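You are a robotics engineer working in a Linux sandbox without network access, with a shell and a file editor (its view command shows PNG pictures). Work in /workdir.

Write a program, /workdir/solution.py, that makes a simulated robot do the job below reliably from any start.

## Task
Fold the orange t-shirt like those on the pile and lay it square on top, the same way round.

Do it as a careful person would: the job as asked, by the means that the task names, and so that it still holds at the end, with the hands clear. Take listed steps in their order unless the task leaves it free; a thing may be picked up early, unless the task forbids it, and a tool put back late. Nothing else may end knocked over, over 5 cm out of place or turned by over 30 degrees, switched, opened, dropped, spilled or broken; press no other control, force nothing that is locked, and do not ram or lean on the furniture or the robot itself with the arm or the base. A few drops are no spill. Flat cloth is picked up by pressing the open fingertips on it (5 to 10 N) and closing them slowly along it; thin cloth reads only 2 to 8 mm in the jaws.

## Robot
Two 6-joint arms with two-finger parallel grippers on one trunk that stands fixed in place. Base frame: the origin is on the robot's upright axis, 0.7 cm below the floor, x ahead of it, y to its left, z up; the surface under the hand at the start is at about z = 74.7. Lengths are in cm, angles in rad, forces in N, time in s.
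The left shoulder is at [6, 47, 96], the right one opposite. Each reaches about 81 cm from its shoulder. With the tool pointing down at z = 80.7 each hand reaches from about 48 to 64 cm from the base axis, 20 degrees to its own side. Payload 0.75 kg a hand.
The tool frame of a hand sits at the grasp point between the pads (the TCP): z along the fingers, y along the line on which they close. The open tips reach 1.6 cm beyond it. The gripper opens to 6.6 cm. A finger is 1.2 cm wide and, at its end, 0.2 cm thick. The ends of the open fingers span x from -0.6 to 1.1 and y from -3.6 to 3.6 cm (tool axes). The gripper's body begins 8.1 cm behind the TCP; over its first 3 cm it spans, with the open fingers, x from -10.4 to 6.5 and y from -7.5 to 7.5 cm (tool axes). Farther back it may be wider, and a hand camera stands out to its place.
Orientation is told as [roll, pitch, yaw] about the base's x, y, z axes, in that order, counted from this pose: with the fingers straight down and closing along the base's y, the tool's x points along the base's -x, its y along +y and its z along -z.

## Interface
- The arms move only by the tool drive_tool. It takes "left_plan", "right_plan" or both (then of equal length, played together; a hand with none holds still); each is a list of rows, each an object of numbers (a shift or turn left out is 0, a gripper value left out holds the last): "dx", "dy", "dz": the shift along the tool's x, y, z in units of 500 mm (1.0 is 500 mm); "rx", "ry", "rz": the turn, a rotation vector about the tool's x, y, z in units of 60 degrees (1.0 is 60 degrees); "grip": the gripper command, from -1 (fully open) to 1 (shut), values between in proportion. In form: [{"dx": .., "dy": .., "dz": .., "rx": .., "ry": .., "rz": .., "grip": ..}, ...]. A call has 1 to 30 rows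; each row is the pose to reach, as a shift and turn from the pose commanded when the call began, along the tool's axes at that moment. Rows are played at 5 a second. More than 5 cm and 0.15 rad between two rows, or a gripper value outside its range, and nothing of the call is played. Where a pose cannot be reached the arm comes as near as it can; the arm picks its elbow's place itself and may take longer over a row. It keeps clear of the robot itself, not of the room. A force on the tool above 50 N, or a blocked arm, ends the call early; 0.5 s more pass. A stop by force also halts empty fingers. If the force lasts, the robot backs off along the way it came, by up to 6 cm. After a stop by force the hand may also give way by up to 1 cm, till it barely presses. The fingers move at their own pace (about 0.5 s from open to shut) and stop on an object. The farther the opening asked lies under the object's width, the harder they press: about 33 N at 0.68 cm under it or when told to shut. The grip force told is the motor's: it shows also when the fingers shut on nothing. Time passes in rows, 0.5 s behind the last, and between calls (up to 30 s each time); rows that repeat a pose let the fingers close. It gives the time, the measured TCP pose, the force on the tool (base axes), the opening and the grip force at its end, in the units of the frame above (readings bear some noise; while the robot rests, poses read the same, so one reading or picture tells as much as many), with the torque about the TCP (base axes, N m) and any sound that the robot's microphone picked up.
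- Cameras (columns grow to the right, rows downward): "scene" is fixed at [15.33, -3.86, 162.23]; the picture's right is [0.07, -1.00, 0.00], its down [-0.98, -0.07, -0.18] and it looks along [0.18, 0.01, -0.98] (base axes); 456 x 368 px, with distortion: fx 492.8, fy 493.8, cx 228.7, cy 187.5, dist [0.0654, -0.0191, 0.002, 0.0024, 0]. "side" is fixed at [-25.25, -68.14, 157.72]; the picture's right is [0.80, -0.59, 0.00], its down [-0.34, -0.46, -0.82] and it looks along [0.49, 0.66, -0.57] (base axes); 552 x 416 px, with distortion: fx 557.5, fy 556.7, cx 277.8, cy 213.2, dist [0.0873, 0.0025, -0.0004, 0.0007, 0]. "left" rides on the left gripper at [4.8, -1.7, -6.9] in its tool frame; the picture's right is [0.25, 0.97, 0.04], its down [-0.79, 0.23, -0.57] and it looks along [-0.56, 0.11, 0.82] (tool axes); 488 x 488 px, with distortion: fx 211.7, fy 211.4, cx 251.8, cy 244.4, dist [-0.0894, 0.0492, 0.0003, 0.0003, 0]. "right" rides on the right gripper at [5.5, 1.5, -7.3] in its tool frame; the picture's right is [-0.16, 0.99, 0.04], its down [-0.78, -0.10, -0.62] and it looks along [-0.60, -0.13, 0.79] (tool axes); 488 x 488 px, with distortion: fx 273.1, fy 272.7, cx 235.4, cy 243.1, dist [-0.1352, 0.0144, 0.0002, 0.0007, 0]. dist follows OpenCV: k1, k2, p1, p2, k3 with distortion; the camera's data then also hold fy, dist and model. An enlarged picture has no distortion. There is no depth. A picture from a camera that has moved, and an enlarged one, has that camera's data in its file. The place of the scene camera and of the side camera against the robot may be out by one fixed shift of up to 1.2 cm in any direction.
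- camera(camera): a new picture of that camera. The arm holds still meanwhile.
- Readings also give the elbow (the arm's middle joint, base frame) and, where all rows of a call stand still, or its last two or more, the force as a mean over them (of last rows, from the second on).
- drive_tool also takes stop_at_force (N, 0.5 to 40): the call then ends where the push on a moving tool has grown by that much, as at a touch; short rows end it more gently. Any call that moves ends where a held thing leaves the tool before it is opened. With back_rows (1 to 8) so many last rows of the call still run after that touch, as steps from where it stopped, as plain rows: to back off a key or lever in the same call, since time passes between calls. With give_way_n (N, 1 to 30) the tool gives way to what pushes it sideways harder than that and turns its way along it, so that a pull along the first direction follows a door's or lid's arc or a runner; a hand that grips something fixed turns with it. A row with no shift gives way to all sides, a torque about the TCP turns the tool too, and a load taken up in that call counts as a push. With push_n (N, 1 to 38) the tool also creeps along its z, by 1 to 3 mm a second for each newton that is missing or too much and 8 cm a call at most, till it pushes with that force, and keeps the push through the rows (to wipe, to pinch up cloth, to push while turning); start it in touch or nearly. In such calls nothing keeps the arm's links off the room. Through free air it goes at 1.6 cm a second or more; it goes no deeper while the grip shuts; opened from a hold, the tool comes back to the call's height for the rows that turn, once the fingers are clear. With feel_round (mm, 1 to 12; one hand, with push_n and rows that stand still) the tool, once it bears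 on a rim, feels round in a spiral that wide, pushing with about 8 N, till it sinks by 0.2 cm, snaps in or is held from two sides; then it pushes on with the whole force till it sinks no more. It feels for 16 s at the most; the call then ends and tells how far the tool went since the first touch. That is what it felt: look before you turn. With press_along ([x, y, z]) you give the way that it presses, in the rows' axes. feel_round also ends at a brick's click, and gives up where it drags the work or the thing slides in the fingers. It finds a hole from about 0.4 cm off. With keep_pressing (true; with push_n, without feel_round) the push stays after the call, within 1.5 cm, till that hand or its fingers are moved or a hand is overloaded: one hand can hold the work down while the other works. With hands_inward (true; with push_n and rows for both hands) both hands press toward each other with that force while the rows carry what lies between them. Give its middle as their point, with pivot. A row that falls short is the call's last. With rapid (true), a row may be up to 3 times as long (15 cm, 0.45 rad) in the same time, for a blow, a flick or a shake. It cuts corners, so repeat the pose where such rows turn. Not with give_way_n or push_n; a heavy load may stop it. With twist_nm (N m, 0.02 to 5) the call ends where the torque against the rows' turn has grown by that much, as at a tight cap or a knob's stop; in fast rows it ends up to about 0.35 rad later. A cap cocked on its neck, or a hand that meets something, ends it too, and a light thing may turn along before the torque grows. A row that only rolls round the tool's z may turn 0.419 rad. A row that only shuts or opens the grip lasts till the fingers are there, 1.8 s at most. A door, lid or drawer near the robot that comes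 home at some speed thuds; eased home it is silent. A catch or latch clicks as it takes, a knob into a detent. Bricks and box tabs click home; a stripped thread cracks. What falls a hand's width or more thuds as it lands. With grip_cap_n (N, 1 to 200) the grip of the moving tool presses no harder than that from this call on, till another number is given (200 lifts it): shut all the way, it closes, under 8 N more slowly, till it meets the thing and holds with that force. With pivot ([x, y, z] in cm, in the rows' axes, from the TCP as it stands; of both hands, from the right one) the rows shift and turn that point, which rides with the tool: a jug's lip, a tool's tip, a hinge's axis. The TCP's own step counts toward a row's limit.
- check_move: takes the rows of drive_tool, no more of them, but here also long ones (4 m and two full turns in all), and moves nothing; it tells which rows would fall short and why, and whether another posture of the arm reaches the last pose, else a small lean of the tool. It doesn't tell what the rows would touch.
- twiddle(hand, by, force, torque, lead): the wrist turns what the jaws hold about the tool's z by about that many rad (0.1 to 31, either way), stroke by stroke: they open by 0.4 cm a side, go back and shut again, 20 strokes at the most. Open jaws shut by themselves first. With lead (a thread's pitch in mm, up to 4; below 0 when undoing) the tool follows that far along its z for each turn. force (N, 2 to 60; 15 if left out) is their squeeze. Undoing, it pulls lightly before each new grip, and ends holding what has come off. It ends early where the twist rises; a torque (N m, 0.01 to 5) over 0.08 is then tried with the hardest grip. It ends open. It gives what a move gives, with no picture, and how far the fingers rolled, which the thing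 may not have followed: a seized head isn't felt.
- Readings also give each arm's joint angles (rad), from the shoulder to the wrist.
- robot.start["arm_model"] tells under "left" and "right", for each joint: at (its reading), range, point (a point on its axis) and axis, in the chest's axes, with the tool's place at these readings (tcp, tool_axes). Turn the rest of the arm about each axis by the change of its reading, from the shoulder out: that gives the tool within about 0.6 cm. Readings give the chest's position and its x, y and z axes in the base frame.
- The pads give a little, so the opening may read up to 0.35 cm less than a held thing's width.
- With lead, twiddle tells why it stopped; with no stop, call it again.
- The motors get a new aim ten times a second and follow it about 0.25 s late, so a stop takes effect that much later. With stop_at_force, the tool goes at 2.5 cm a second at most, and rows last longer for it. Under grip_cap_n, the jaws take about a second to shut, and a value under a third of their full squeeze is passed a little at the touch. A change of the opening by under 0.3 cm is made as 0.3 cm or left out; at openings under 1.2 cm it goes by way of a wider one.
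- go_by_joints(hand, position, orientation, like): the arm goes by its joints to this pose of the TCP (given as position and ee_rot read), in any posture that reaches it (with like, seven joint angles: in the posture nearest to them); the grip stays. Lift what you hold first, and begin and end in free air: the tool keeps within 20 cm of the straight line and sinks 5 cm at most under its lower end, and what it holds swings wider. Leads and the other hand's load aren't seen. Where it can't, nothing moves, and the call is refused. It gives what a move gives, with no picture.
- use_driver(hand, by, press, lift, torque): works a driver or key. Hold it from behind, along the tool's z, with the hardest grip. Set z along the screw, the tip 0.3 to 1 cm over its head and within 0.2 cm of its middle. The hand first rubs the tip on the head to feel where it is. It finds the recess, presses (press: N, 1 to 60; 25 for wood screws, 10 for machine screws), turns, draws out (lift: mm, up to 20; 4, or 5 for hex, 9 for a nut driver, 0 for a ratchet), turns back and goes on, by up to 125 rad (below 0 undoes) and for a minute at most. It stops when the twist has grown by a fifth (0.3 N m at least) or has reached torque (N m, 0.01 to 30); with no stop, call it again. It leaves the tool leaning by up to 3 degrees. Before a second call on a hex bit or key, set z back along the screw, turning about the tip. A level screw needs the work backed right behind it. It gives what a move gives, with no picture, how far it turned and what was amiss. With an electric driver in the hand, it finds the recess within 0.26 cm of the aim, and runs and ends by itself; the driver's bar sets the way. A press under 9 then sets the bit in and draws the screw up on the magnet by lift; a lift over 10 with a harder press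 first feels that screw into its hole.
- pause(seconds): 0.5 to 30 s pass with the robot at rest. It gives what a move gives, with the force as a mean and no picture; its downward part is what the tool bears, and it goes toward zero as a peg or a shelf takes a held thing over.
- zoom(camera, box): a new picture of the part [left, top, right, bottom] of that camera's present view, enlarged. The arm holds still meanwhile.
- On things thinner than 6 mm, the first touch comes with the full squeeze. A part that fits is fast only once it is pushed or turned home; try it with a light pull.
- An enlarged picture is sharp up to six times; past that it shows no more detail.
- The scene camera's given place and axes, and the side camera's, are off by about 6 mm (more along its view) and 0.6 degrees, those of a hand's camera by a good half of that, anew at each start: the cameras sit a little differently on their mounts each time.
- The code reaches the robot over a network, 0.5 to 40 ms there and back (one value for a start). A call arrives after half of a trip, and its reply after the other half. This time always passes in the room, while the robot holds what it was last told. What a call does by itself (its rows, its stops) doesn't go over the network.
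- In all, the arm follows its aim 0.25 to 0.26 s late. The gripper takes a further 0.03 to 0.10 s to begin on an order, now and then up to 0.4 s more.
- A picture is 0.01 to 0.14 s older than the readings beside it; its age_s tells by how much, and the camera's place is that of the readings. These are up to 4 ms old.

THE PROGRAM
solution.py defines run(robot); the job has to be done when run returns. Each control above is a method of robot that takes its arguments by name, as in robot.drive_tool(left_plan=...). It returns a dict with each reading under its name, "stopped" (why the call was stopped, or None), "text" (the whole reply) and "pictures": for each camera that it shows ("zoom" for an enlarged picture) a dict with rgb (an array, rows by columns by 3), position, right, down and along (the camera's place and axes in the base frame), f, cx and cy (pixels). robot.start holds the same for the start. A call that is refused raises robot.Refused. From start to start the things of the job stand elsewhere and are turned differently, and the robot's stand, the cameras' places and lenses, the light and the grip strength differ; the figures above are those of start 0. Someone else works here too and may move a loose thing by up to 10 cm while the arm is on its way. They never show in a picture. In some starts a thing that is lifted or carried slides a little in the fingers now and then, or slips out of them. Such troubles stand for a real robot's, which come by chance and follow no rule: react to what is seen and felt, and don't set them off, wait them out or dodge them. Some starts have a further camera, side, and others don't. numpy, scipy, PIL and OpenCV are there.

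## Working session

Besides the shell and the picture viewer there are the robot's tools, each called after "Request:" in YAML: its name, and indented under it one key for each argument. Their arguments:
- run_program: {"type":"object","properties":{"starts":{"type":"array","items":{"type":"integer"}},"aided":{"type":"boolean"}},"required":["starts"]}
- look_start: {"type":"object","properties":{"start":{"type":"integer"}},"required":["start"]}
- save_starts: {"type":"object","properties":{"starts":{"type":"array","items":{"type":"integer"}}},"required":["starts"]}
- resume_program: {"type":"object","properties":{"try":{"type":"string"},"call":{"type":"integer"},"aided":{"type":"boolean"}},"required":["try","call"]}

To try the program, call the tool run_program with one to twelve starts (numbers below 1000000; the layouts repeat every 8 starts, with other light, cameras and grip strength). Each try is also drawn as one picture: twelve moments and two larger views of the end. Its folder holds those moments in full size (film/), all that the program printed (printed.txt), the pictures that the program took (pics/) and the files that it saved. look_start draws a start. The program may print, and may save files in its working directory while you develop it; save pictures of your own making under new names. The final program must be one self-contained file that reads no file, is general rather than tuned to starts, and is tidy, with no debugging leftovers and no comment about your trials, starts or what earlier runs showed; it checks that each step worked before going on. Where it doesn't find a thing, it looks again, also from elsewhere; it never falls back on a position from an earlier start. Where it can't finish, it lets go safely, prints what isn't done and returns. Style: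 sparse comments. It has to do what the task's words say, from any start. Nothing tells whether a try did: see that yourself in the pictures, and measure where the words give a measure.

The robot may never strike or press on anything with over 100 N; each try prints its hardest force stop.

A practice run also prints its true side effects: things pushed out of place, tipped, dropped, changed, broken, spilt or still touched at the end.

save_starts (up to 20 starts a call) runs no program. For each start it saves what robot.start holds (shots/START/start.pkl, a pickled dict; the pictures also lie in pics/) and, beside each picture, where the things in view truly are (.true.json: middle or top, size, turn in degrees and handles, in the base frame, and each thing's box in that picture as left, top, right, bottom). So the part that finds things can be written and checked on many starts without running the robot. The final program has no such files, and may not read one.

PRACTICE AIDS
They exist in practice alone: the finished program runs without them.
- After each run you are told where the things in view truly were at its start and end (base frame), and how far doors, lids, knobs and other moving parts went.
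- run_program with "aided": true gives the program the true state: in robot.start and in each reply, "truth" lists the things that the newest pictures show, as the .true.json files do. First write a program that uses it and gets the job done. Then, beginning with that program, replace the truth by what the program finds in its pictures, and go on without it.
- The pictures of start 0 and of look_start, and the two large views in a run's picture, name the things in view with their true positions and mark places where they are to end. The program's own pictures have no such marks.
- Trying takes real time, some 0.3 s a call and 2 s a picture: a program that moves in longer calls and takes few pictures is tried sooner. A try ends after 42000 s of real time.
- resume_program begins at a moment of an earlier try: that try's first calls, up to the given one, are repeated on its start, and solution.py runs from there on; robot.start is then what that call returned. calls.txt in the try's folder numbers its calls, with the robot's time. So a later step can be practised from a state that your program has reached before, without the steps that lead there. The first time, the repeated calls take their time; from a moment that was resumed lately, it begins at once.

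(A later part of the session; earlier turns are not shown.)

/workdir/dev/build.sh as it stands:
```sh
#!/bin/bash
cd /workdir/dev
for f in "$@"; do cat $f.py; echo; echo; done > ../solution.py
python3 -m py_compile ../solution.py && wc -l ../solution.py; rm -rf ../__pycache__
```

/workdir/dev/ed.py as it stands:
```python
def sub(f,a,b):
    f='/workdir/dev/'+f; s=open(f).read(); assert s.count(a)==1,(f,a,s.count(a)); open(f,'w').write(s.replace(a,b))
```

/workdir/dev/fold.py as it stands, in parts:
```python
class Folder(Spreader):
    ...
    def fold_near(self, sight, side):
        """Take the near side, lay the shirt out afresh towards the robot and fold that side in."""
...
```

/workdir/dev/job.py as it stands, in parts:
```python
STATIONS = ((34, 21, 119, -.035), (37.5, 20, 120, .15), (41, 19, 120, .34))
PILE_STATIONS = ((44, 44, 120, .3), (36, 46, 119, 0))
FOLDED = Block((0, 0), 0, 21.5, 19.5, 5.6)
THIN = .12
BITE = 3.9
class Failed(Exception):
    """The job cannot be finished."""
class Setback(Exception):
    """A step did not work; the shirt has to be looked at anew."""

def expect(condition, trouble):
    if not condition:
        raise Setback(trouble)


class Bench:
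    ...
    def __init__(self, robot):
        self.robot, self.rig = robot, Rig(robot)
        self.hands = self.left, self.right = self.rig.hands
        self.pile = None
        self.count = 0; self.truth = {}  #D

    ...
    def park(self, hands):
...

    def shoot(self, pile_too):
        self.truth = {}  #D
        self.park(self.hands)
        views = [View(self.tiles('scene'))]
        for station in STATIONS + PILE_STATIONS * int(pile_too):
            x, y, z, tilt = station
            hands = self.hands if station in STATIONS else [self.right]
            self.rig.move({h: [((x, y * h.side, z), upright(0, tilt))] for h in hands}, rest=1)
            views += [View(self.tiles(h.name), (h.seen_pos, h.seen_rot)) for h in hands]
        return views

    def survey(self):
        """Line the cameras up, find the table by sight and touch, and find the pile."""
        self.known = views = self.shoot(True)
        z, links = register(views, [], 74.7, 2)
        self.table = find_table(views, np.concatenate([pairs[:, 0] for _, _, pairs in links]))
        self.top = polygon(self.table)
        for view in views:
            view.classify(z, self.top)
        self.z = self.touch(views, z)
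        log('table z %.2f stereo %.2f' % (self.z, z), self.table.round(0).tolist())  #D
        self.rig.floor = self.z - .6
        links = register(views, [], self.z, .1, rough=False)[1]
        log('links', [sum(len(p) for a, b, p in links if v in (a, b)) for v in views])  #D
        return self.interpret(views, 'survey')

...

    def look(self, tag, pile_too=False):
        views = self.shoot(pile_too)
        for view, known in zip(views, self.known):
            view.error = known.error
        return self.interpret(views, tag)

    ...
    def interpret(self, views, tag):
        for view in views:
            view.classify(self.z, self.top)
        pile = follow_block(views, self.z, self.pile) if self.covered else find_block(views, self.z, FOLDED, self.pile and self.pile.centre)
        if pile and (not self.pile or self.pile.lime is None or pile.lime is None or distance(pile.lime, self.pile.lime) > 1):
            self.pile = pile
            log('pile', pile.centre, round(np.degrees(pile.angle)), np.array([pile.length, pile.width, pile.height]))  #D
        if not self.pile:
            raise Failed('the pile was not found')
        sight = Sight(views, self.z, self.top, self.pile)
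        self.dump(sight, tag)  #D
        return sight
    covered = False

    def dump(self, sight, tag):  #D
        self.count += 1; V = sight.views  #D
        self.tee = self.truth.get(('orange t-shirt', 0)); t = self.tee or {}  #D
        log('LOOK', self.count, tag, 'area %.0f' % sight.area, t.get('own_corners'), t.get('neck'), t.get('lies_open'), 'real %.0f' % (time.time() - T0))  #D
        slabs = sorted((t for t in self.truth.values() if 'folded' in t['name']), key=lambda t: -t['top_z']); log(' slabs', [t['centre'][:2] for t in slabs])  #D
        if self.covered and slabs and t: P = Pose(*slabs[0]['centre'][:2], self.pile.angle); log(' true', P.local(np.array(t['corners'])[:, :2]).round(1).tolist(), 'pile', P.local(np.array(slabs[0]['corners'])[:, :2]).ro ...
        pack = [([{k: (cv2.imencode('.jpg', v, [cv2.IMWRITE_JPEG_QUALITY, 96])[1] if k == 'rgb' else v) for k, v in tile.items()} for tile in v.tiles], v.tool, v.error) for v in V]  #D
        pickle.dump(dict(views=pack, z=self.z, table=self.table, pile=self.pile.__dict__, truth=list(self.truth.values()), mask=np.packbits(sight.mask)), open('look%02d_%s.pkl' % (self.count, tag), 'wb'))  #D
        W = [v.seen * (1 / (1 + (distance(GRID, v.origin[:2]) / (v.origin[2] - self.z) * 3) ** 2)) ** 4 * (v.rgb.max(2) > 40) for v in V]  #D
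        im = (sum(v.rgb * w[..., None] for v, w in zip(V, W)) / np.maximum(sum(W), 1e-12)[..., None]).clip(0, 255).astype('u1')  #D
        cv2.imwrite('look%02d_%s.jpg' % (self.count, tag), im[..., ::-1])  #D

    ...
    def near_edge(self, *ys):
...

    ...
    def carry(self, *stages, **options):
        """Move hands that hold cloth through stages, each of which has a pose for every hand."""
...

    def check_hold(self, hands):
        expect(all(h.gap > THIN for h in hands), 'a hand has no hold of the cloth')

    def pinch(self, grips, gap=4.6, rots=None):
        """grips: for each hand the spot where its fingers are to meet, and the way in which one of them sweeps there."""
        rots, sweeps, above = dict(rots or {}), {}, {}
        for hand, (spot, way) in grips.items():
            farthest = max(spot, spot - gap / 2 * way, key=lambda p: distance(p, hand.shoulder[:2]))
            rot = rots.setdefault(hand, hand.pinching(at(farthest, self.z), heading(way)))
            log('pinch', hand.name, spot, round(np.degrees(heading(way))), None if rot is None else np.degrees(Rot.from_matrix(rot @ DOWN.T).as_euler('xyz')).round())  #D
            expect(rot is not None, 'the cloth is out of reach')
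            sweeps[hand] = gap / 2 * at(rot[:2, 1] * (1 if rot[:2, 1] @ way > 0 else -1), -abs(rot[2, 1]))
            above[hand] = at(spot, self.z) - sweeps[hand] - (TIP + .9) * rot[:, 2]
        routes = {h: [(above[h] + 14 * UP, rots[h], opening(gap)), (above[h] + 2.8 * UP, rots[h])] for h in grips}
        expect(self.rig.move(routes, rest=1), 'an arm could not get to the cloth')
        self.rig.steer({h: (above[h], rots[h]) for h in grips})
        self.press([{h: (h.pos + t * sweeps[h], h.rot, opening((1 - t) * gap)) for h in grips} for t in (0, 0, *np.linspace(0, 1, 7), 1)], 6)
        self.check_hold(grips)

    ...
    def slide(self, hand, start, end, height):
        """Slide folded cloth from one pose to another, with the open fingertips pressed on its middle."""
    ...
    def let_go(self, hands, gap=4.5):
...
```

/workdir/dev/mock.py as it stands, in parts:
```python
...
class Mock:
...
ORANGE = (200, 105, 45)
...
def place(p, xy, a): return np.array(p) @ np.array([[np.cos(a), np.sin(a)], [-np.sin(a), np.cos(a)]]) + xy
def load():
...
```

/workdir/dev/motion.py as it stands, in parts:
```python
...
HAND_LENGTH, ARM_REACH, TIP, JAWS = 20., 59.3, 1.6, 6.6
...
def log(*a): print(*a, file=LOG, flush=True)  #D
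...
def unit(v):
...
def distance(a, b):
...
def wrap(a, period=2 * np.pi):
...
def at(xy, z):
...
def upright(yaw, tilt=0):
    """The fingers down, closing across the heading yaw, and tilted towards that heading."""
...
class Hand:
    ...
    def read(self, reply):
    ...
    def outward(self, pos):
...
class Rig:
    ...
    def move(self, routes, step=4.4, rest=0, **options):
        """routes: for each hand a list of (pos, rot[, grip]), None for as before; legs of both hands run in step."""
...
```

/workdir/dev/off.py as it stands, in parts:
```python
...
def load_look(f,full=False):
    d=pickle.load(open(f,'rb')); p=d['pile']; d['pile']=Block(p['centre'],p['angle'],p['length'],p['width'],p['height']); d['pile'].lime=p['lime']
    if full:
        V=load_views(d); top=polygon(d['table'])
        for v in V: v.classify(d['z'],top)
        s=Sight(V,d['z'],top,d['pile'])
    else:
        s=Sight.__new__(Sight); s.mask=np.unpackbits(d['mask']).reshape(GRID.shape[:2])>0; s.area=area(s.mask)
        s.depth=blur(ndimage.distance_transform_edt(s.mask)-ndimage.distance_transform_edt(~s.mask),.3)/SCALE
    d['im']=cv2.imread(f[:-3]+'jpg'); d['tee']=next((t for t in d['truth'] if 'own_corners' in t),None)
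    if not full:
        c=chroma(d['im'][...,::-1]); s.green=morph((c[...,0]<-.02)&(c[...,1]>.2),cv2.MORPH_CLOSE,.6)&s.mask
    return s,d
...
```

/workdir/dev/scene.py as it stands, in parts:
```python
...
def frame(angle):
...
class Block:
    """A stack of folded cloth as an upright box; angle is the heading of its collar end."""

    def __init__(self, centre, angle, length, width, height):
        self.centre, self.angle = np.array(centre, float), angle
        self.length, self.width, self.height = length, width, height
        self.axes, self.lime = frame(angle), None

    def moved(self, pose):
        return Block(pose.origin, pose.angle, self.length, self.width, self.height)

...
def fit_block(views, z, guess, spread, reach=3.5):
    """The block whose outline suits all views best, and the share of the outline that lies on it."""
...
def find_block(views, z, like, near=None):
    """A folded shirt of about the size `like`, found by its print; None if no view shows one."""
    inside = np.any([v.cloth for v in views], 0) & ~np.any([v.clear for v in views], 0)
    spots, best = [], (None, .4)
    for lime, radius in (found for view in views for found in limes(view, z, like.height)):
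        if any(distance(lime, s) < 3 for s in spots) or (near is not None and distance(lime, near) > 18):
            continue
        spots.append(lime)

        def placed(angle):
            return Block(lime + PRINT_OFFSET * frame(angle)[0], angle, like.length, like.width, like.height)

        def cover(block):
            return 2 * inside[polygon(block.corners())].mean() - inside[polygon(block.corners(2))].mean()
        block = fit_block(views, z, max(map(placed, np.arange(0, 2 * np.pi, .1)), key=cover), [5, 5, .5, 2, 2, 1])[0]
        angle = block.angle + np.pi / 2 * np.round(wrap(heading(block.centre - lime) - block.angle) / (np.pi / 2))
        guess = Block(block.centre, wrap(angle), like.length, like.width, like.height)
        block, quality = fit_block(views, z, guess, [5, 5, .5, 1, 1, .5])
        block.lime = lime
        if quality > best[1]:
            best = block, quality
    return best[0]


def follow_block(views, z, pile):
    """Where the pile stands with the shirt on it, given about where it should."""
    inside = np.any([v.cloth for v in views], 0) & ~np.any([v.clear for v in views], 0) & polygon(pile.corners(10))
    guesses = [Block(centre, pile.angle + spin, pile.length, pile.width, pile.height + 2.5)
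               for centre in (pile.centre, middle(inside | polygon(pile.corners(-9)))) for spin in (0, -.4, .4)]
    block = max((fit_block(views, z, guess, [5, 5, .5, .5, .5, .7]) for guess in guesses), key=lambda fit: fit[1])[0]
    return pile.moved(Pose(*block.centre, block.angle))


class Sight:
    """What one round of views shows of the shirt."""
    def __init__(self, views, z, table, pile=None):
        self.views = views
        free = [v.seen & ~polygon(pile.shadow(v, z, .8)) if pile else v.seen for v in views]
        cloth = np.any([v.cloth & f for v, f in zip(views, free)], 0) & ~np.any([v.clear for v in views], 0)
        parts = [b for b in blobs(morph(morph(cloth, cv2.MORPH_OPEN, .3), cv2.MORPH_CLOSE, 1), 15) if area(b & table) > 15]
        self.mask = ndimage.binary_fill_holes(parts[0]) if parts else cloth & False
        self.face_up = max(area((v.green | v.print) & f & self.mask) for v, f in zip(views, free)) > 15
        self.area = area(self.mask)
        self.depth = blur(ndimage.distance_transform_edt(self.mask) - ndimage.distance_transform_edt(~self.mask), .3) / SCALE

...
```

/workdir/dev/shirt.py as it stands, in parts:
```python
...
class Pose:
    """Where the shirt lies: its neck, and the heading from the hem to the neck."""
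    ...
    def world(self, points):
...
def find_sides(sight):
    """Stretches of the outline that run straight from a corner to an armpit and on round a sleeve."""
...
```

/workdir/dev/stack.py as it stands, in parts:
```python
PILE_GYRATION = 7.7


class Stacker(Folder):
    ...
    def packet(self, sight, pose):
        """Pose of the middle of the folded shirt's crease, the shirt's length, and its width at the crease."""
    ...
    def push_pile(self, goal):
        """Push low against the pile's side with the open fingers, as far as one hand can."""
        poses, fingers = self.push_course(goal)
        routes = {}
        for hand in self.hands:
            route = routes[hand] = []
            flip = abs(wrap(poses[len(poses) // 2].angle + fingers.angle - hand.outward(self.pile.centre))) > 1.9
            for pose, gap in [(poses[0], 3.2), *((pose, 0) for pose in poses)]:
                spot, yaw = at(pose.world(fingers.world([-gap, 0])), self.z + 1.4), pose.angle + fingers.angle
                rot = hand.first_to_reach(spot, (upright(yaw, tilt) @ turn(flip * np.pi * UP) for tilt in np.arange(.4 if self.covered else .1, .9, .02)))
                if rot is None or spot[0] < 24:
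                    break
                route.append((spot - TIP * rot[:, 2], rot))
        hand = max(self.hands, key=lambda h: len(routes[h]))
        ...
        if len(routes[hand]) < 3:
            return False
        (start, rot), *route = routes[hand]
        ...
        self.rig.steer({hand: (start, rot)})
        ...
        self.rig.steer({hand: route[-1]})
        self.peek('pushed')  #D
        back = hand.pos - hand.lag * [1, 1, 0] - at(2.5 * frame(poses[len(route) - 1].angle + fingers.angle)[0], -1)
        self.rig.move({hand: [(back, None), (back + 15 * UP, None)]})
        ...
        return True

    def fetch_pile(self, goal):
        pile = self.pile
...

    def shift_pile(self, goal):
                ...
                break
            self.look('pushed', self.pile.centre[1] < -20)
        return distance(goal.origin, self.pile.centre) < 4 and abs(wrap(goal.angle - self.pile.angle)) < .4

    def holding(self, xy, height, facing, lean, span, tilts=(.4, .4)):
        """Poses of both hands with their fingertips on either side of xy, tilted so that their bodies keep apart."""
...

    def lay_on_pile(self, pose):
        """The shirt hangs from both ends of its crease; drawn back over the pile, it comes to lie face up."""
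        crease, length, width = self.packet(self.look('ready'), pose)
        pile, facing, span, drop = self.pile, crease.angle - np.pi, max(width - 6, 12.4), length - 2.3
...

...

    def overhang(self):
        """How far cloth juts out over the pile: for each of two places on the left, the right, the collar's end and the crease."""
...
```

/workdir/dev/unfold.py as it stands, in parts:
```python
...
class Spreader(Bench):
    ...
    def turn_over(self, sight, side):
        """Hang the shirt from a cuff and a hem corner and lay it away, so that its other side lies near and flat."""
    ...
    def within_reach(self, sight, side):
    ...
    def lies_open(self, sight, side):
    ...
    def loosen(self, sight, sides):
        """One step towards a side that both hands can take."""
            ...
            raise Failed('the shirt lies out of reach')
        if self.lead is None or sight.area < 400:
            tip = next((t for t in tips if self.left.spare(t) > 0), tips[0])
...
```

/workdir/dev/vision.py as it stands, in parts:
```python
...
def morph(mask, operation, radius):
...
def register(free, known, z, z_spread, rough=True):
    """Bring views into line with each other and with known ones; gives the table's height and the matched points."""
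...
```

View /workdir/m.png

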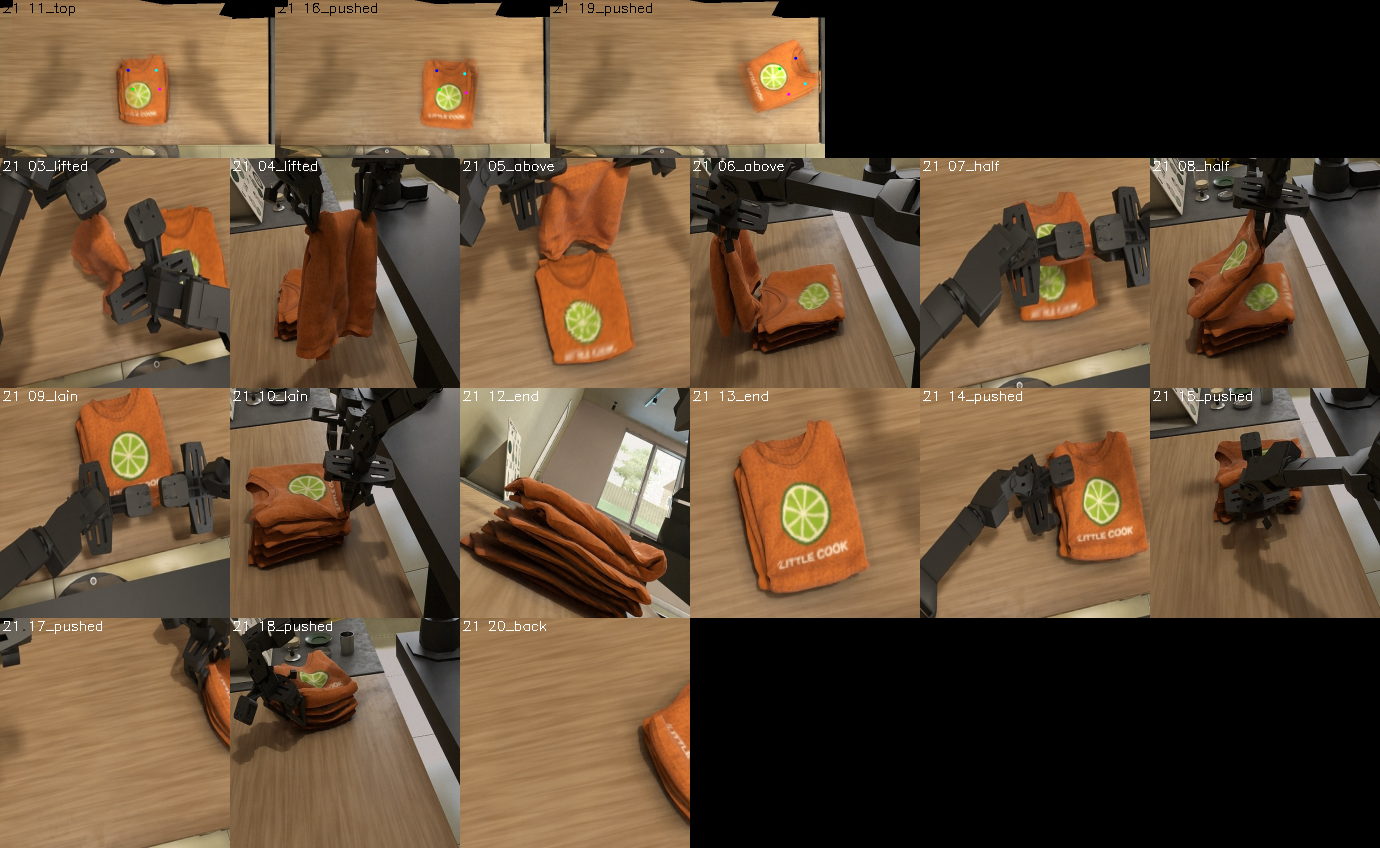

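```bash
cd /workdir/dev; ls old; ls ../runs/007_start21 | head -30 | tr '\n' ' '; f=$(grep -l 'turn_over\|def main' old/exp*.py | tail -3); echo $f; for k in $(ls -d ../runs/007*); do echo $(basename $k) $(grep '^LOOK' $k/log.txt | awk '{print $3":"$5}' | tr '\n' ' '); done
```

```text
base0.py
exp1.py
exp2.py
exp3.py
exp4.py
fold.py
job.py
job_v2.py
motion.py
motion2.py
scene.py
stack_onehand.py
stack_v2.py
t_cache.py
t_cal.py
t_col.py
t_sift.py
t_tpl.py
calls.txt film.png log.txt look01_survey.jpg look01_survey.pkl look02_drag.jpg look02_drag.pkl look03_trail.jpg look03_trail.pkl look04_spread.jpg look04_spread.pkl look05_relay.jpg look05_relay.pkl look06_relay.jpg look06_relay.pkl look07_relay.jpg look07_relay.pkl printed.txt solution.py old/exp2.py old/exp3.py old/exp4.py
007_start16 survey:302 drag:503 trail:240 spread:645 trail:413 spread:826 trail:491 spread:1144 trail:600 spread:1155
007_start17 survey:378 drag:367 trail:485 spread:1013 trail:536 spread:1063 trail:536 spread:995 trail:478 spread:564
007_start18 survey:336 drag:727 trail:367 spread:1091 trail:370 spread:859 trail:509 spread:1188 relay:1388
007_start19 survey:285 drag:434 trail:506 spread:752 trail:76 spread:269 trail:53 spread:313 trail:296 spread:620
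007_start20 survey:316 drag:406 trail:529 spread:540 trail:409 spread:555 trail:642 spread:1105 relay:1397
007_start21 survey:294 drag:637 trail:414 spread:1124 relay:1127 relay:1372 relay:1635
007_start22
007_start23 survey:263 drag:322 trail:595 spread:1078 trail:584 spread:663 trail:429 spread:643 trail:513 spread:630
007_start24 survey:306 drag:589 trail:576 spread:997 trail:204 spread:266 trail:308 spread:235 trail:417 spread:243
007_start25
007_start26 survey:327 drag:703 trail:418 spread:847 trail:484 spread:893 trail:489 spread:1078 trail:408 spread:1021
007_start27 survey:275 drag:508 trail:334 spread:1071 trail:402 spread:1082 trail:590 spread:982 trail:436 spread:1042
```

```bash
cd /workdir/dev; python3 mont.py 007 start16,start17,start18,start20,start23,start26,start27 . .42 0 52,-22; sed -n 1,200p old/exp4.py | grep -n 'def main' ; grep -h '^real\|^LOOK' ../runs/007_start16/log.txt | grep -o 'real.*' | tr '\n' ' '; tail -1 ../runs/007_start16/calls.txt | cut -c1-100
```

```text
4:def main(robot):
real 47 real 468 real 999 real 1238 real 1611 real 1937 real 2272 real 2626 real 2785 real 3013 250 276.8 s zoom
```

View /workdir/m.png

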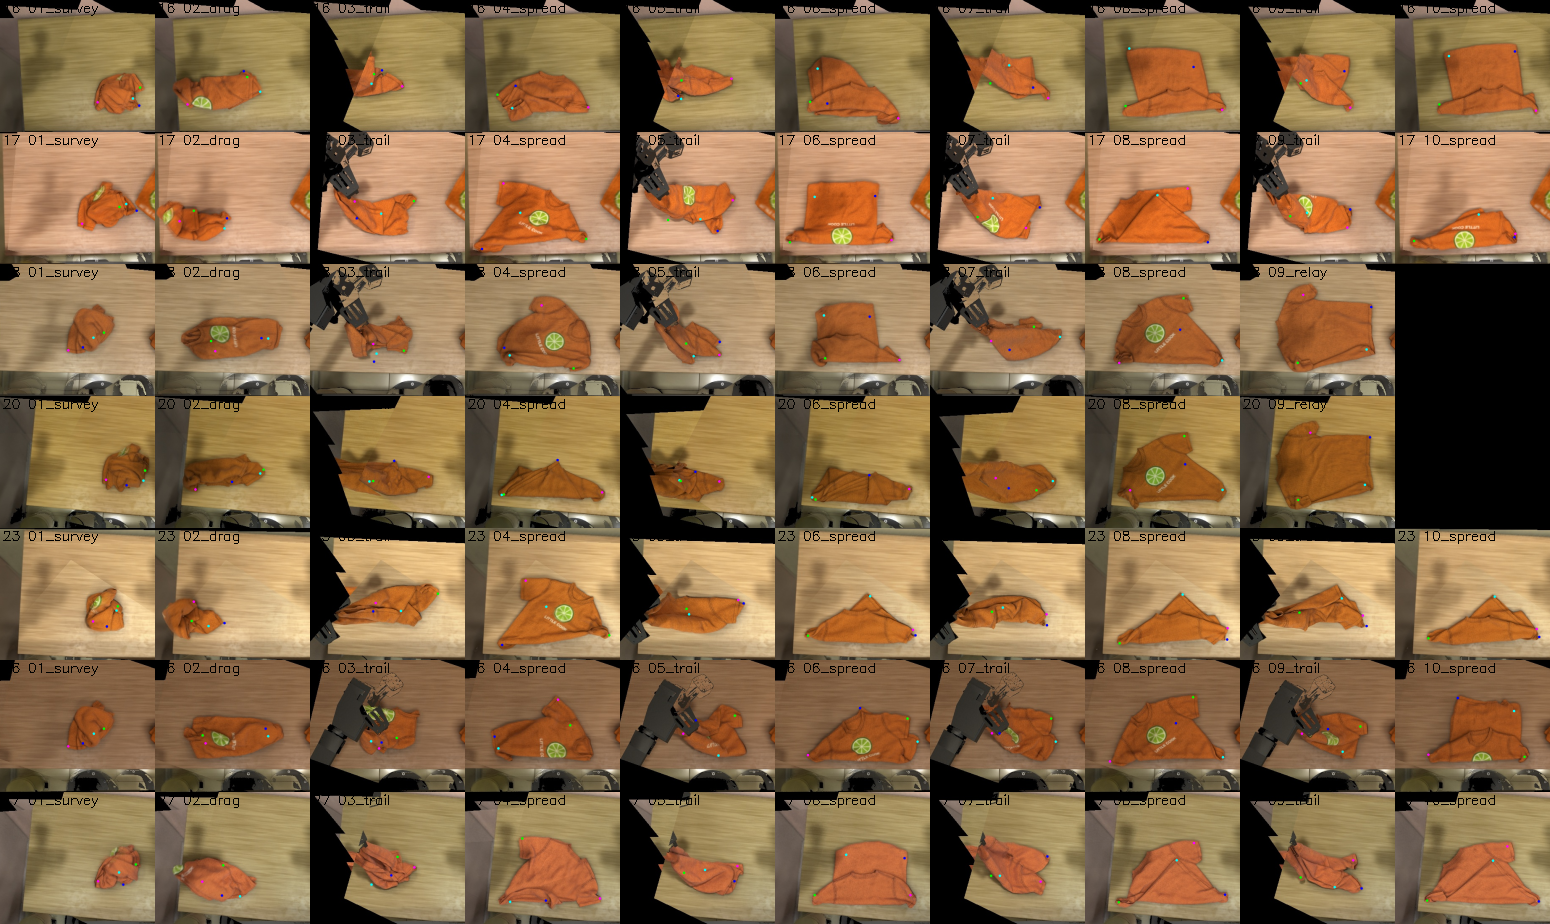

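```bash
cd /workdir/dev; python3 - <<'E'
from ed import sub
sub('job.py',"""PILE_STATIONS = ((44, 44, 120, .3), (36, 46, 119, 0))
""","""PILE_STATIONS = ((44, 44, 120, .3), (36, 46, 119, 0))
SEARCH_STATIONS = ((54, 36, 118, .45), (48, 13, 116, .4))
""")
sub('job.py','''def expect(condition, trouble):
    if not condition:
        raise Setback(trouble)
''','''class Missed(Setback):
    """A pinch caught nothing; the shirt still lies as it did."""


def expect(condition, trouble, kind=Setback):
    if not condition:
        raise kind(trouble)
''')
sub('job.py',"""        self.pile = None
""","""        self.pile, self.covered = None, False
""")
sub('job.py',"    covered = False\n","")
sub('job.py',"def shoot(self, pile_too):","def shoot(self, further):")
sub('job.py',"PILE_STATIONS * int(pile_too)","further")
sub('job.py',"hands = self.hands if station in STATIONS else [self.right]","hands = [self.right] if station in PILE_STATIONS else self.hands")
sub('job.py',"self.shoot(True)","self.shoot(PILE_STATIONS)")
sub('job.py',"""    def look(self, tag, pile_too=False):
        views = self.shoot(pile_too)
        for view, known in zip(views, self.known):
            view.error = known.error
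""","""    def look(self, tag, further=()):
        views = self.shoot(further)
        for view, known in zip(views, self.known):
            view.error = known.error
        register(views[len(self.known):], self.known, self.z, .01)
""")
s=open('job.py').read(); a=s.index("        pile = follow_block"); b=s.index("\n    def dump")
s=s[:a]+"""        pile = follow_block(views, self.z, self.pile) if self.covered else find_block(views, self.z, FOLDED, self.pile and self.pile.centre)
        if pile and (not self.pile or self.pile.guessed or distance(pile.centre, self.pile.centre) > 1.5 or len(views) >= len(self.known)):
            self.pile = pile
            log('pile', pile.centre, round(np.degrees(pile.angle)), np.array([pile.length, pile.width, pile.height]))  #D
        sight = Sight(views, self.z, self.top, self.pile)
        missing = 'pile' if not self.pile or self.pile.guessed else 'shirt' if sight.area < 100 and not self.covered else None
        if self.pile: self.dump(sight, tag)  #D
        if missing and len(views) <= len(self.known):
            return self.look(tag, PILE_STATIONS + SEARCH_STATIONS)
        expect(not missing, f'the {missing} was not found', Failed)
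        return sight
"""+s[b:]; open('job.py','w').write(s)
sub('job.py','''    def check_hold(self, hands):
        expect(all(h.gap > THIN for h in hands), 'a hand has no hold of the cloth')''','''    def check_hold(self, hands, kind=Setback):
        expect(all(h.gap > THIN for h in hands), 'a hand has no hold of the cloth', kind)''')
sub('job.py',"self.check_hold(grips)","self.check_hold(grips, Missed)")
sub('scene.py',"def __init__(self, centre, angle, length, width, height):","def __init__(self, centre, angle, length, width, height, guessed=False):")
sub('scene.py',"self.axes, self.lime = frame(angle), None","self.axes, self.guessed = frame(angle), guessed")
sub('scene.py',"""    def moved(self, pose):
        return Block(pose.origin, pose.angle, self.length, self.width, self.height)""","""    def moved(self, pose, guessed=True):
        return Block(pose.origin, pose.angle, self.length, self.width, self.height, guessed)""")
sub('scene.py',"        block.lime = lime\n","")
sub('scene.py',"""    block = max((fit_block(views, z, guess, [5, 5, .5, .5, .5, .7]) for guess in guesses), key=lambda fit: fit[1])[0]
    return pile.moved(Pose(*block.centre, block.angle))""","""    block, quality = max((fit_block(views, z, guess, [5, 5, .5, .5, .5, .7]) for guess in guesses), key=lambda fit: fit[1])
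    log('follow', quality, block.length, block.width, block.height)  #D
    return pile.moved(Pose(*block.centre, block.angle), False) if quality > .3 else None""")
sub('scene.py',"        parts = [b for b","        cloth &= morph(table, cv2.MORPH_DILATE, 5)\n        parts = [b for b")
sub('off.py',"; d['pile'].lime=p['lime']","")
sub('stack.py',"self.look('pushed', self.pile.centre[1] < -20)","self.look('pushed', PILE_STATIONS)")
sub('stack.py',"for pose, gap in [(poses[0], 3.2), *((pose, 0) for pose in poses)]:","for pose, gap in [(poses[0], 3.2), *((pose, -1.6) for pose in poses)]:")
sub('stack.py',"at(2.5 * frame(","at(3.5 * frame(")
sub('stack.py',"np.arange(.4 if self.covered else .1, .9, .02)))","PUSH_TILTS))")
sub('stack.py',"PILE_GYRATION = 7.7\n","PILE_GYRATION = 7.7\nPUSH_TILTS = (*np.arange(.4, .9, .02), *np.arange(.38, .2, -.02))\n")
s=open('stack.py').read(); a=s.index("    def fetch_pile"); b=s.index("    def holding")
s=s[:a]+'''    def slide_pile(self, goal):
        pile = self.pile
        beyond = Pose(*goal.origin + 2.5 * unit(goal.origin - pile.centre), goal.angle + .1 * wrap(goal.angle - pile.angle))
        self.slide(self.right, Pose(*pile.centre, pile.angle), beyond, pile.height)
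        self.pile = pile.moved(goal)

    def bring_together(self, pose):
        """Slide the folded shirt and the pile side by side before the robot."""
        stand = Pose(max(self.near_edge(3, -32) + 12.5, 41), -7, 0)
        for _ in range(5):
            crease, length, width = self.packet(self.look('packet', () if self.home else PILE_STATIONS), pose)
            self.home = self.home or Pose(*self.pile.centre, self.pile.angle)
            shirt_there = distance(crease.origin, [37.5, 11]) < 2 and abs(wrap(crease.angle - np.pi / 2)) < .15
            pile_there = distance(self.pile.centre, stand.origin) < 3 and abs(wrap(self.pile.angle)) < .2
            if shirt_there and pile_there:
                return crease, length, width
            if not shirt_there:
                pose = Pose(*[37.5, 11 + length / 2] + unit([37.5, 11] - crease.origin), np.pi / 2)
                self.slide(self.left, Pose(*crease.world([length / 2, 0]), crease.angle), pose, 2.2)
            if not pile_there:
                self.slide_pile(stand)
        raise Setback('the shirt and the pile could not be brought together')

    def return_pile(self):
        home = self.home
        if self.covered and self.pile.centre[1] > -14 and self.push_pile(Pose(self.pile.centre[0], max(home.origin[1], -21), 0)):
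            self.look('pushed', PILE_STATIONS)
        for _ in range(4):
            if distance(home.origin, self.pile.centre) < 1.5:
                break
            if not self.covered:
                self.slide_pile(home)
            elif not self.push_pile(home):
                break
            self.look('pushed', PILE_STATIONS)
        log('home', home.origin, np.degrees(home.angle))  #D
        return distance(home.origin, self.pile.centre) < 4.5 and abs(wrap(home.angle - self.pile.angle)) < .45

'''+s[b:]; open('stack.py','w').write(s)
sub('stack.py',"def lay_on_pile(self, pose):","def lay_on_pile(self, pose):")
sub('stack.py',"self.packet(self.look('ready'), pose)","self.bring_together(pose)")
E
cat > main.py <<'E'
class Job(Stacker):
    def __init__(self, robot):
        super().__init__(robot)
        self.lead = self.home = None

    def release(self):
        """Open both hands, after setting down what they still carry."""
        holder = next((h for h in self.hands if h.grip > .9 and h.gap > THIN and h.seen_pos[2] > self.z + 16), None)
        others = [h for h in self.hands if h is not holder]
        self.let_go(others, JAWS)
        self.park(others)
        if holder:
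            spot = (42, 26) if holder is self.left else (40, 8)
            rot = upright(holder.outward(spot))
            self.rig.move({holder: [(at(holder.pos, self.z + 45), None), (at(spot, self.z + 45), rot), (at(spot, self.z + 9), rot)]})
            self.let_go([holder], JAWS)
            self.park([holder])

    def insist(self, step, *arguments):
        """Repeat a step whose pinch came up empty."""
        for _ in range(2):
            try:
                return step(*arguments)
            except Missed:
                log('MISSED')  #D
                self.release()
        return step(*arguments)

    def advance(self, sight):
        """Take the shirt one step on; True once it lies on the pile."""
        sides = find_sides(sight)
        handy = [s for s in sides if self.within_reach(sight, s)]
        ready = [s for s in handy if self.lies_open(sight, s)]
        log('SIDES', [(s.sign, round(np.degrees(s.pose.angle)), s.cuff.round().tolist(), s.hem.round().tolist(), s in handy) for s in sides], 'up', sight.face_up)  #D
        if ready:
            pose = self.fold_near(sight, ready[0])
            pose, chest = self.insist(self.fold_far, pose)
            self.insist(self.lay_on_pile, self.insist(self.fold_hem, pose, chest))
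            self.overhang()
        elif handy:
            self.turn_over(sight, handy[0])
        else:
            self.loosen(sight, sides)
        return bool(ready)

    def work(self):
        sight = self.survey()
        for _ in range(24):
            try:
                if self.advance(sight):
                    return expect(self.return_pile(), 'the pile is not back in its place', Failed)
            except (Setback, self.robot.Refused) as trouble:
                log('SETBACK', trouble)  #D
                self.release()
                self.covered = False
                if self.home and self.return_pile():
                    self.home = None
            sight = self.look('open')
            if time.time() - T0 > LIMIT: raise Failed('out of time')  #D
        raise Failed('the shirt is not folded')


def run(robot):
    job = Job(robot)
    try:
        job.work()
        log('DONE')  #D
    except (Failed, Setback, robot.Refused) as trouble:
        job.release()
        print('Not done:', trouble)
        log('FAILED', trouble)  #D
    except Exception: import traceback; log(traceback.format_exc()); print(traceback.format_exc()[-150:])  #D
    pickle.dump(TRACK, open('track.pkl', 'wb')); log('real', time.time() - T0)  #D
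LIMIT = 3600  #D
E
cat > t_full.py <<'E'
import sys; sys.path.insert(0,'/workdir/dev')
from mock import *
ns=load(); J=ns['Job']
H=ns['HALF']; F=np.vstack([H,H[::-1]*[1,-1]])
A=F.copy(); A[:,1]=A[:,1].clip(None,9.5); B=A.copy(); B[:,1]=B[:,1].clip(-9.5); P=B.copy(); P[:,0]=P[:,0].clip(-22.6)
PILES=list(zip([(49.4,-36.4),(48.4,-26.4),(41.8,-33.2),(47,-44.6),(38.6,-38),(53.8,-19.7),(50.9,-34.5),(42.7,-45.1)], [24,-36,41,-83,48,-2,18,33]))
def state(poly):
    m.shapes=[(np.array(poly,float),ORANGE)] if poly is not None else []; m.tee=dict(name='orange t-shirt',top_z=76,corners=[[0,0,0]],own_corners=[],neck=[49,39,0],lies_open=.5)
def after(name,then):
    f=getattr(J,name)
    def g(self,*a,**k):
        r=f(self,*a,**k); then(self,*a); return r
    setattr(J,name,g)
after('trail',lambda s,h,*a: state([[40,0],[48,12],[46,28],[34,28],[33,12]] if h.side>0 else [[32,0],[42,8],[56,6],[56,-6],[42,-8]]))
after('spread',lambda s,*a: state(place(F,[47,37],1.1)))
after('turn_over',lambda s,*a: state(place(F,[50,39],1.5)))
f0=J.glance
def gl(self,tag):
    if tag=='laid': state(place(F,[40,40],1.55))
    return f0(self,tag)
J.glance=gl
f1=J.lies_open; J.lies_open=lambda s,a,b: f1(s,a,b) and b.pose.angle>1.3
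after('fold_near',lambda s,*a: state(place(A,[40,40],1.55)))
after('fold_far',lambda s,*a: state(place(B,[40,40],1.55)))
after('fold_hem',lambda s,*a: state(place(P,[40,19],1.55)))
def sl(self,hand,a,b,h):
    if hand.side<0: m.pile=(b.origin-2*ns['unit'](b.origin-a.origin),b.angle)
    else: state(place(P,b.world([11.3,0]),b.angle))
after('slide',sl)
after('lay_on_pile',lambda s,*a: state(None))
after('push_pile',lambda s,*a: setattr(m,'pile',(s.pile.centre*1.,s.pile.angle)))
for k in map(int,sys.argv[1]):
    print('layout',k); m=Mock(); m.pile=np.array(PILES[k][0]),np.radians(PILES[k][1]); state([[40,0],[56,2],[58,18],[42,20]]); ns['run'](m)
E
./build.sh motion vision scene shirt job unfold fold stack main; python3 t_full.py 3; grep -v '^  [lr] \|slabs' /tmp/mock/log.txt | cut -c1-130
```

```text
1352 ../solution.py
layout 3
Not done: the shirt is not folded
  ! force []
table z 74.20 stereo 74.21 [[23.0, -60.0], [80.0, -60.0], [80.0, 48.0], [22.0, 48.0]]
links [400, 237, 153, 282, 164, 259, 217, 141, 97]
pile [ 46.98 -44.57] -83 [21.44 19.27  5.67]
LOOK 1 survey area 287 [] [49, 39, 0] 0.5 real 12
SIDES [] up False
pinch left [42.93  3.17] 50 [  0.   0. -40.]
LOOK 2 open area 306 [] [49, 39, 0] 0.5 real 15
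SIDES [] up False
pinch left [40.25  4.27] 83 [ 0.  0. -7.]
LOOK 3 open area 306 [] [49, 39, 0] 0.5 real 17
SIDES [] up False
pinch left [40.25  4.27] 83 [ 0.  0. -7.]
LOOK 4 open area 306 [] [49, 39, 0] 0.5 real 20
SIDES [] up False
pinch left [40.25  4.27] 83 [ 0.  0. -7.]
LOOK 5 open area 306 [] [49, 39, 0] 0.5 real 22
SIDES [] up False
pinch left [40.25  4.27] 83 [ 0.  0. -7.]
LOOK 6 open area 306 [] [49, 39, 0] 0.5 real 25
SIDES [] up False
pinch left [40.25  4.27] 83 [ 0.  0. -7.]
LOOK 7 open area 306 [] [49, 39, 0] 0.5 real 27
SIDES [] up False
pinch left [40.25  4.27] 83 [ 0.  0. -7.]
LOOK 8 open area 306 [] [49, 39, 0] 0.5 real 30
SIDES [] up False
pinch left [40.25  4.27] 83 [ 0.  0. -7.]
LOOK 9 open area 306 [] [49, 39, 0] 0.5 real 32
SIDES [] up False
pinch left [40.25  4.27] 83 [ 0.  0. -7.]
LOOK 10 open area 306 [] [49, 39, 0] 0.5 real 35
SIDES [] up False
pinch left [40.25  4.27] 83 [ 0.  0. -7.]
LOOK 11 open area 306 [] [49, 39, 0] 0.5 real 37
SIDES [] up False
pinch left [40.25  4.27] 83 [ 0.  0. -7.]
LOOK 12 open area 306 [] [49, 39, 0] 0.5 real 40
SIDES [] up False
pinch left [40.25  4.27] 83 [ 0.  0. -7.]
LOOK 13 open area 306 [] [49, 39, 0] 0.5 real 42
SIDES [] up False
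pinch left [40.25  4.27] 83 [ 0.  0. -7.]
LOOK 14 open area 306 [] [49, 39, 0] 0.5 real 45
SIDES [] up False
pinch left [40.25  4.27] 83 [ 0.  0. -7.]
LOOK 15 open area 306 [] [49, 39, 0] 0.5 real 47
SIDES [] up False
pinch left [40.25  4.27] 83 [ 0.  0. -7.]
LOOK 16 open area 306 [] [49, 39, 0] 0.5 real 49
SIDES [] up False
pinch left [40.25  4.27] 83 [ 0.  0. -7.]
LOOK 17 open area 306 [] [49, 39, 0] 0.5 real 52
SIDES [] up False
pinch left [40.25  4.27] 83 [ 0.  0. -7.]
LOOK 18 open area 306 [] [49, 39, 0] 0.5 real 54
SIDES [] up False
pinch left [40.25  4.27] 83 [ 0.  0. -7.]
LOOK 19 open area 306 [] [49, 39, 0] 0.5 real 56
SIDES [] up False
pinch left [40.25  4.27] 83 [ 0.  0. -7.]
LOOK 20 open area 306 [] [49, 39, 0] 0.5 real 59
SIDES [] up False
pinch left [40.25  4.27] 83 [ 0.  0. -7.]
LOOK 21 open area 306 [] [49, 39, 0] 0.5 real 61
SIDES [] up False
pinch left [40.25  4.27] 83 [ 0.  0. -7.]
LOOK 22 open area 306 [] [49, 39, 0] 0.5 real 64
SIDES [] up False
pinch left [40.25  4.27] 83 [ 0.  0. -7.]
LOOK 23 open area 306 [] [49, 39, 0] 0.5 real 66
SIDES [] up False
pinch left [40.25  4.27] 83 [ 0.  0. -7.]
LOOK 24 open area 306 [] [49, 39, 0] 0.5 real 68
SIDES [] up False
pinch left [40.25  4.27] 83 [ 0.  0. -7.]
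LOOK 25 open area 306 [] [49, 39, 0] 0.5 real 71
FAILED the shirt is not folded
real 71.04052948951721
```

```bash
cd /workdir/dev; python3 - <<'E'
from ed import sub
sub('unfold.py',"if self.lead is None or sight.area < 400:","if self.lead is None:")
sub('main.py',"                self.covered = False\n","                self.covered, self.lead = False, None\n")
E
./build.sh motion vision scene shirt job unfold fold stack main; python3 t_full.py 3; grep -v '^  [lr] \|slabs\|^LOOK' /tmp/mock/log.txt | cut -c1-130 | head -50
```

```text
1352 ../solution.py
layout 3
  ! force []
table z 74.20 stereo 74.21 [[23.0, -60.0], [80.0, -60.0], [80.0, 48.0], [22.0, 48.0]]
links [400, 237, 153, 282, 164, 259, 217, 141, 97]
pile [ 46.98 -44.57] -83 [21.44 19.27  5.67]
SIDES [] up False
pinch left [42.93  3.17] 50 [  0.   0. -40.]
SIDES [] up False
pinch right [40.25  4.27] 83 [  0. -19.  -7.]
pinch left [36.3   0.03] 0 [  0.   0. -90.]
span 40.0 reached 40.0
span 43.5 reached 43.5
span 47.0 reached 47.0
span 50.5 reached 50.5
span 54.0 reached 54.0
span 57.5 reached 57.5
SIDES [(np.float32(-1.0), 62, [64.0, 13.0], [41.0, -12.0], True)] up False
pinch left [59.87 14.13] 160 [ -0. -24. -63.]
pinch right [39.25 -7.94] 110 [ 0.  0. 20.]
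SIDES [(np.float32(1.0), 87, [23.0, 27.0], [31.0, -6.0], True), (np.float32(-1.0), 85, [75.0, 23.0], [63.0, -8.0], False)] up Fals
pinch left [28.09 26.6 ] -3 [  0.   0. -93.]
pinch right [34.15 -4.58] -3 [ 0.  0. 87.]
laid [40.06 40.1 ] 88.72825127814686 wanted [38.5 41. ] [0.7 0.1 0.2 0.2 0.2 0.2 0.2 0.2 0.2 0.1 0.2 0.2 0.2 0.2 0.2 0.2 0.2 0.2 0
fold side 1 [[-11.1, 21.42935906300316], [-44.9, 12.6]] (9.8, 7.1) [[41.03941360877182, 28.978830020230323], [36.86072924312838, -
half [39.98 40.08] 88.84423760335775 near [9.5 9.5 9.6 9.5 9.5 9.6 9.6 9.5 9.6 9.4 9.5 9.5 9.4] fit 1.0 False
pinch left [61.79 25.64] 179 [ -0. -17. -77.]
pinch right [51.88 -4.77] 179 [ -0. -19.  79.]
fold side -1 [[-12.1, -22.100000000000005], [-44.900000000000006, -12.800000000000006]] (np.float64(7.708333333333332), np.float64
strip [40.02 39.98] 88.77649875073145 widths [19.2 19.1 19.1 19.1 19.1 19.1 19.1 19.1 19.1 19.1 19.1 19.2 19. ] middles [-0.1  -0.
pinch left [32.4  -2.67] 89 [ -7.  19. 173.]
pinch right [45.9  -2.86] 89 [7. 0. 5.]
drawn 24.69999999999997 pull 14.5 true 0.0 [np.float64(21.99999999999993), np.float64(22.0)]
pile [ 46.98 -44.57] -83 [21.45 19.27  5.66]
packet [39.76  7.1 ] 88.77138305613207 size 22.3 19.1 fill 0.94 [[10.0, 11.9, 11.4, 10.9, 10.9, 11.4, 11.9, 10.1], [-10.6, -10.5, 
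pile [40.9  -6.49] 8 [21.5  19.3   5.62]
packet [37.39 22.5 ] 89.78514082682594 size 22.4 19.1 fill 0.94 [[10.0, 11.8, 11.4, 10.9, 10.8, 11.4, 11.8, 10.2], [-10.7, -10.7, 
pinch left [43.86 14.82] 90 [ -12.  -18. -176.]
pinch right [30.76 14.87] 90 [ 14. -29.  -7.]
span 13.879251187046826 aside -0.057566530535948957
follow 0.9700897308075773 21.450024358226933 19.198475339586114 5.7593530122924745
overhang [[-0.3, -0.3], [-0.6, -0.6], [-0.4, -0.4], [-0.1, 0.0]] lime [[-4.4, 0.3], [-3.9, 2.0], [-4.3, -0.8]]
push [40.9  -6.49] 8 to [ 40.9 -21. ] 0 fingers [1.3  9.65] -90 11 [11, -1]
follow 0.9786821705426356 21.41239596853165 19.269876764662996 5.916522074645461
pile [ 40.81 -20.98] 0 [21.5  19.3   5.62]
push [ 40.81 -20.98] 0 to [ 46.98 -44.57] -83 fingers [-7.07  8.63] -74 19 [4, 19]
follow 0.9643255295429208 21.315277842934837 19.189648006207197 5.873594466330847
pile [ 46.91 -44.48] -83 [21.5  19.3   5.62]
home [ 46.98 -44.57] -82.8979688253426
DONE
real 41.72322869300842
```

```bash
cd /workdir/dev; for k in 1 2 5 7; do python3 t_full.py $k; grep '^push\|DONE\|FAIL\|SETB\|Error' /tmp/mock/log.txt | cut -c1-130 | head; done
```

```text
layout 1
push [40.8  -6.51] 4 to [ 40.8 -21. ] 0 fingers [0.57 9.66] -90 11 [11, -1]
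push [ 40.81 -20.99] 0 to [ 48.39 -26.38] -36 fingers [-9.36  7.06] -28 8 [7, 8]
DONE
layout 2
push [40.96 -6.48] -4 to [ 40.96 -21.  ] 0 fingers [-0.64  9.66] -90 11 [11, -1]
push [ 40.86 -20.98] 0 to [ 41.77 -33.19] 41 fingers [-0.72  9.66] -90 10 [5, 10]
DONE
layout 5
push [40.64 -6.63] 0 to [ 40.64 -19.67] 0 fingers [0.02 9.67] -90 10 [10, -1]
push [ 40.63 -19.64] 0 to [ 53.78 -19.67] -2 fingers [-10.75  -0.01] 0 10 [-1, 10]
DONE
layout 7
push [40.95 -6.49] -3 to [ 40.95 -21.  ] 0 fingers [-0.51  9.67] -90 11 [11, -1]
push [ 40.86 -20.98] 0 to [ 42.69 -45.07] 33 fingers [0.66 9.67] -90 18 [3, 18]
DONE
```

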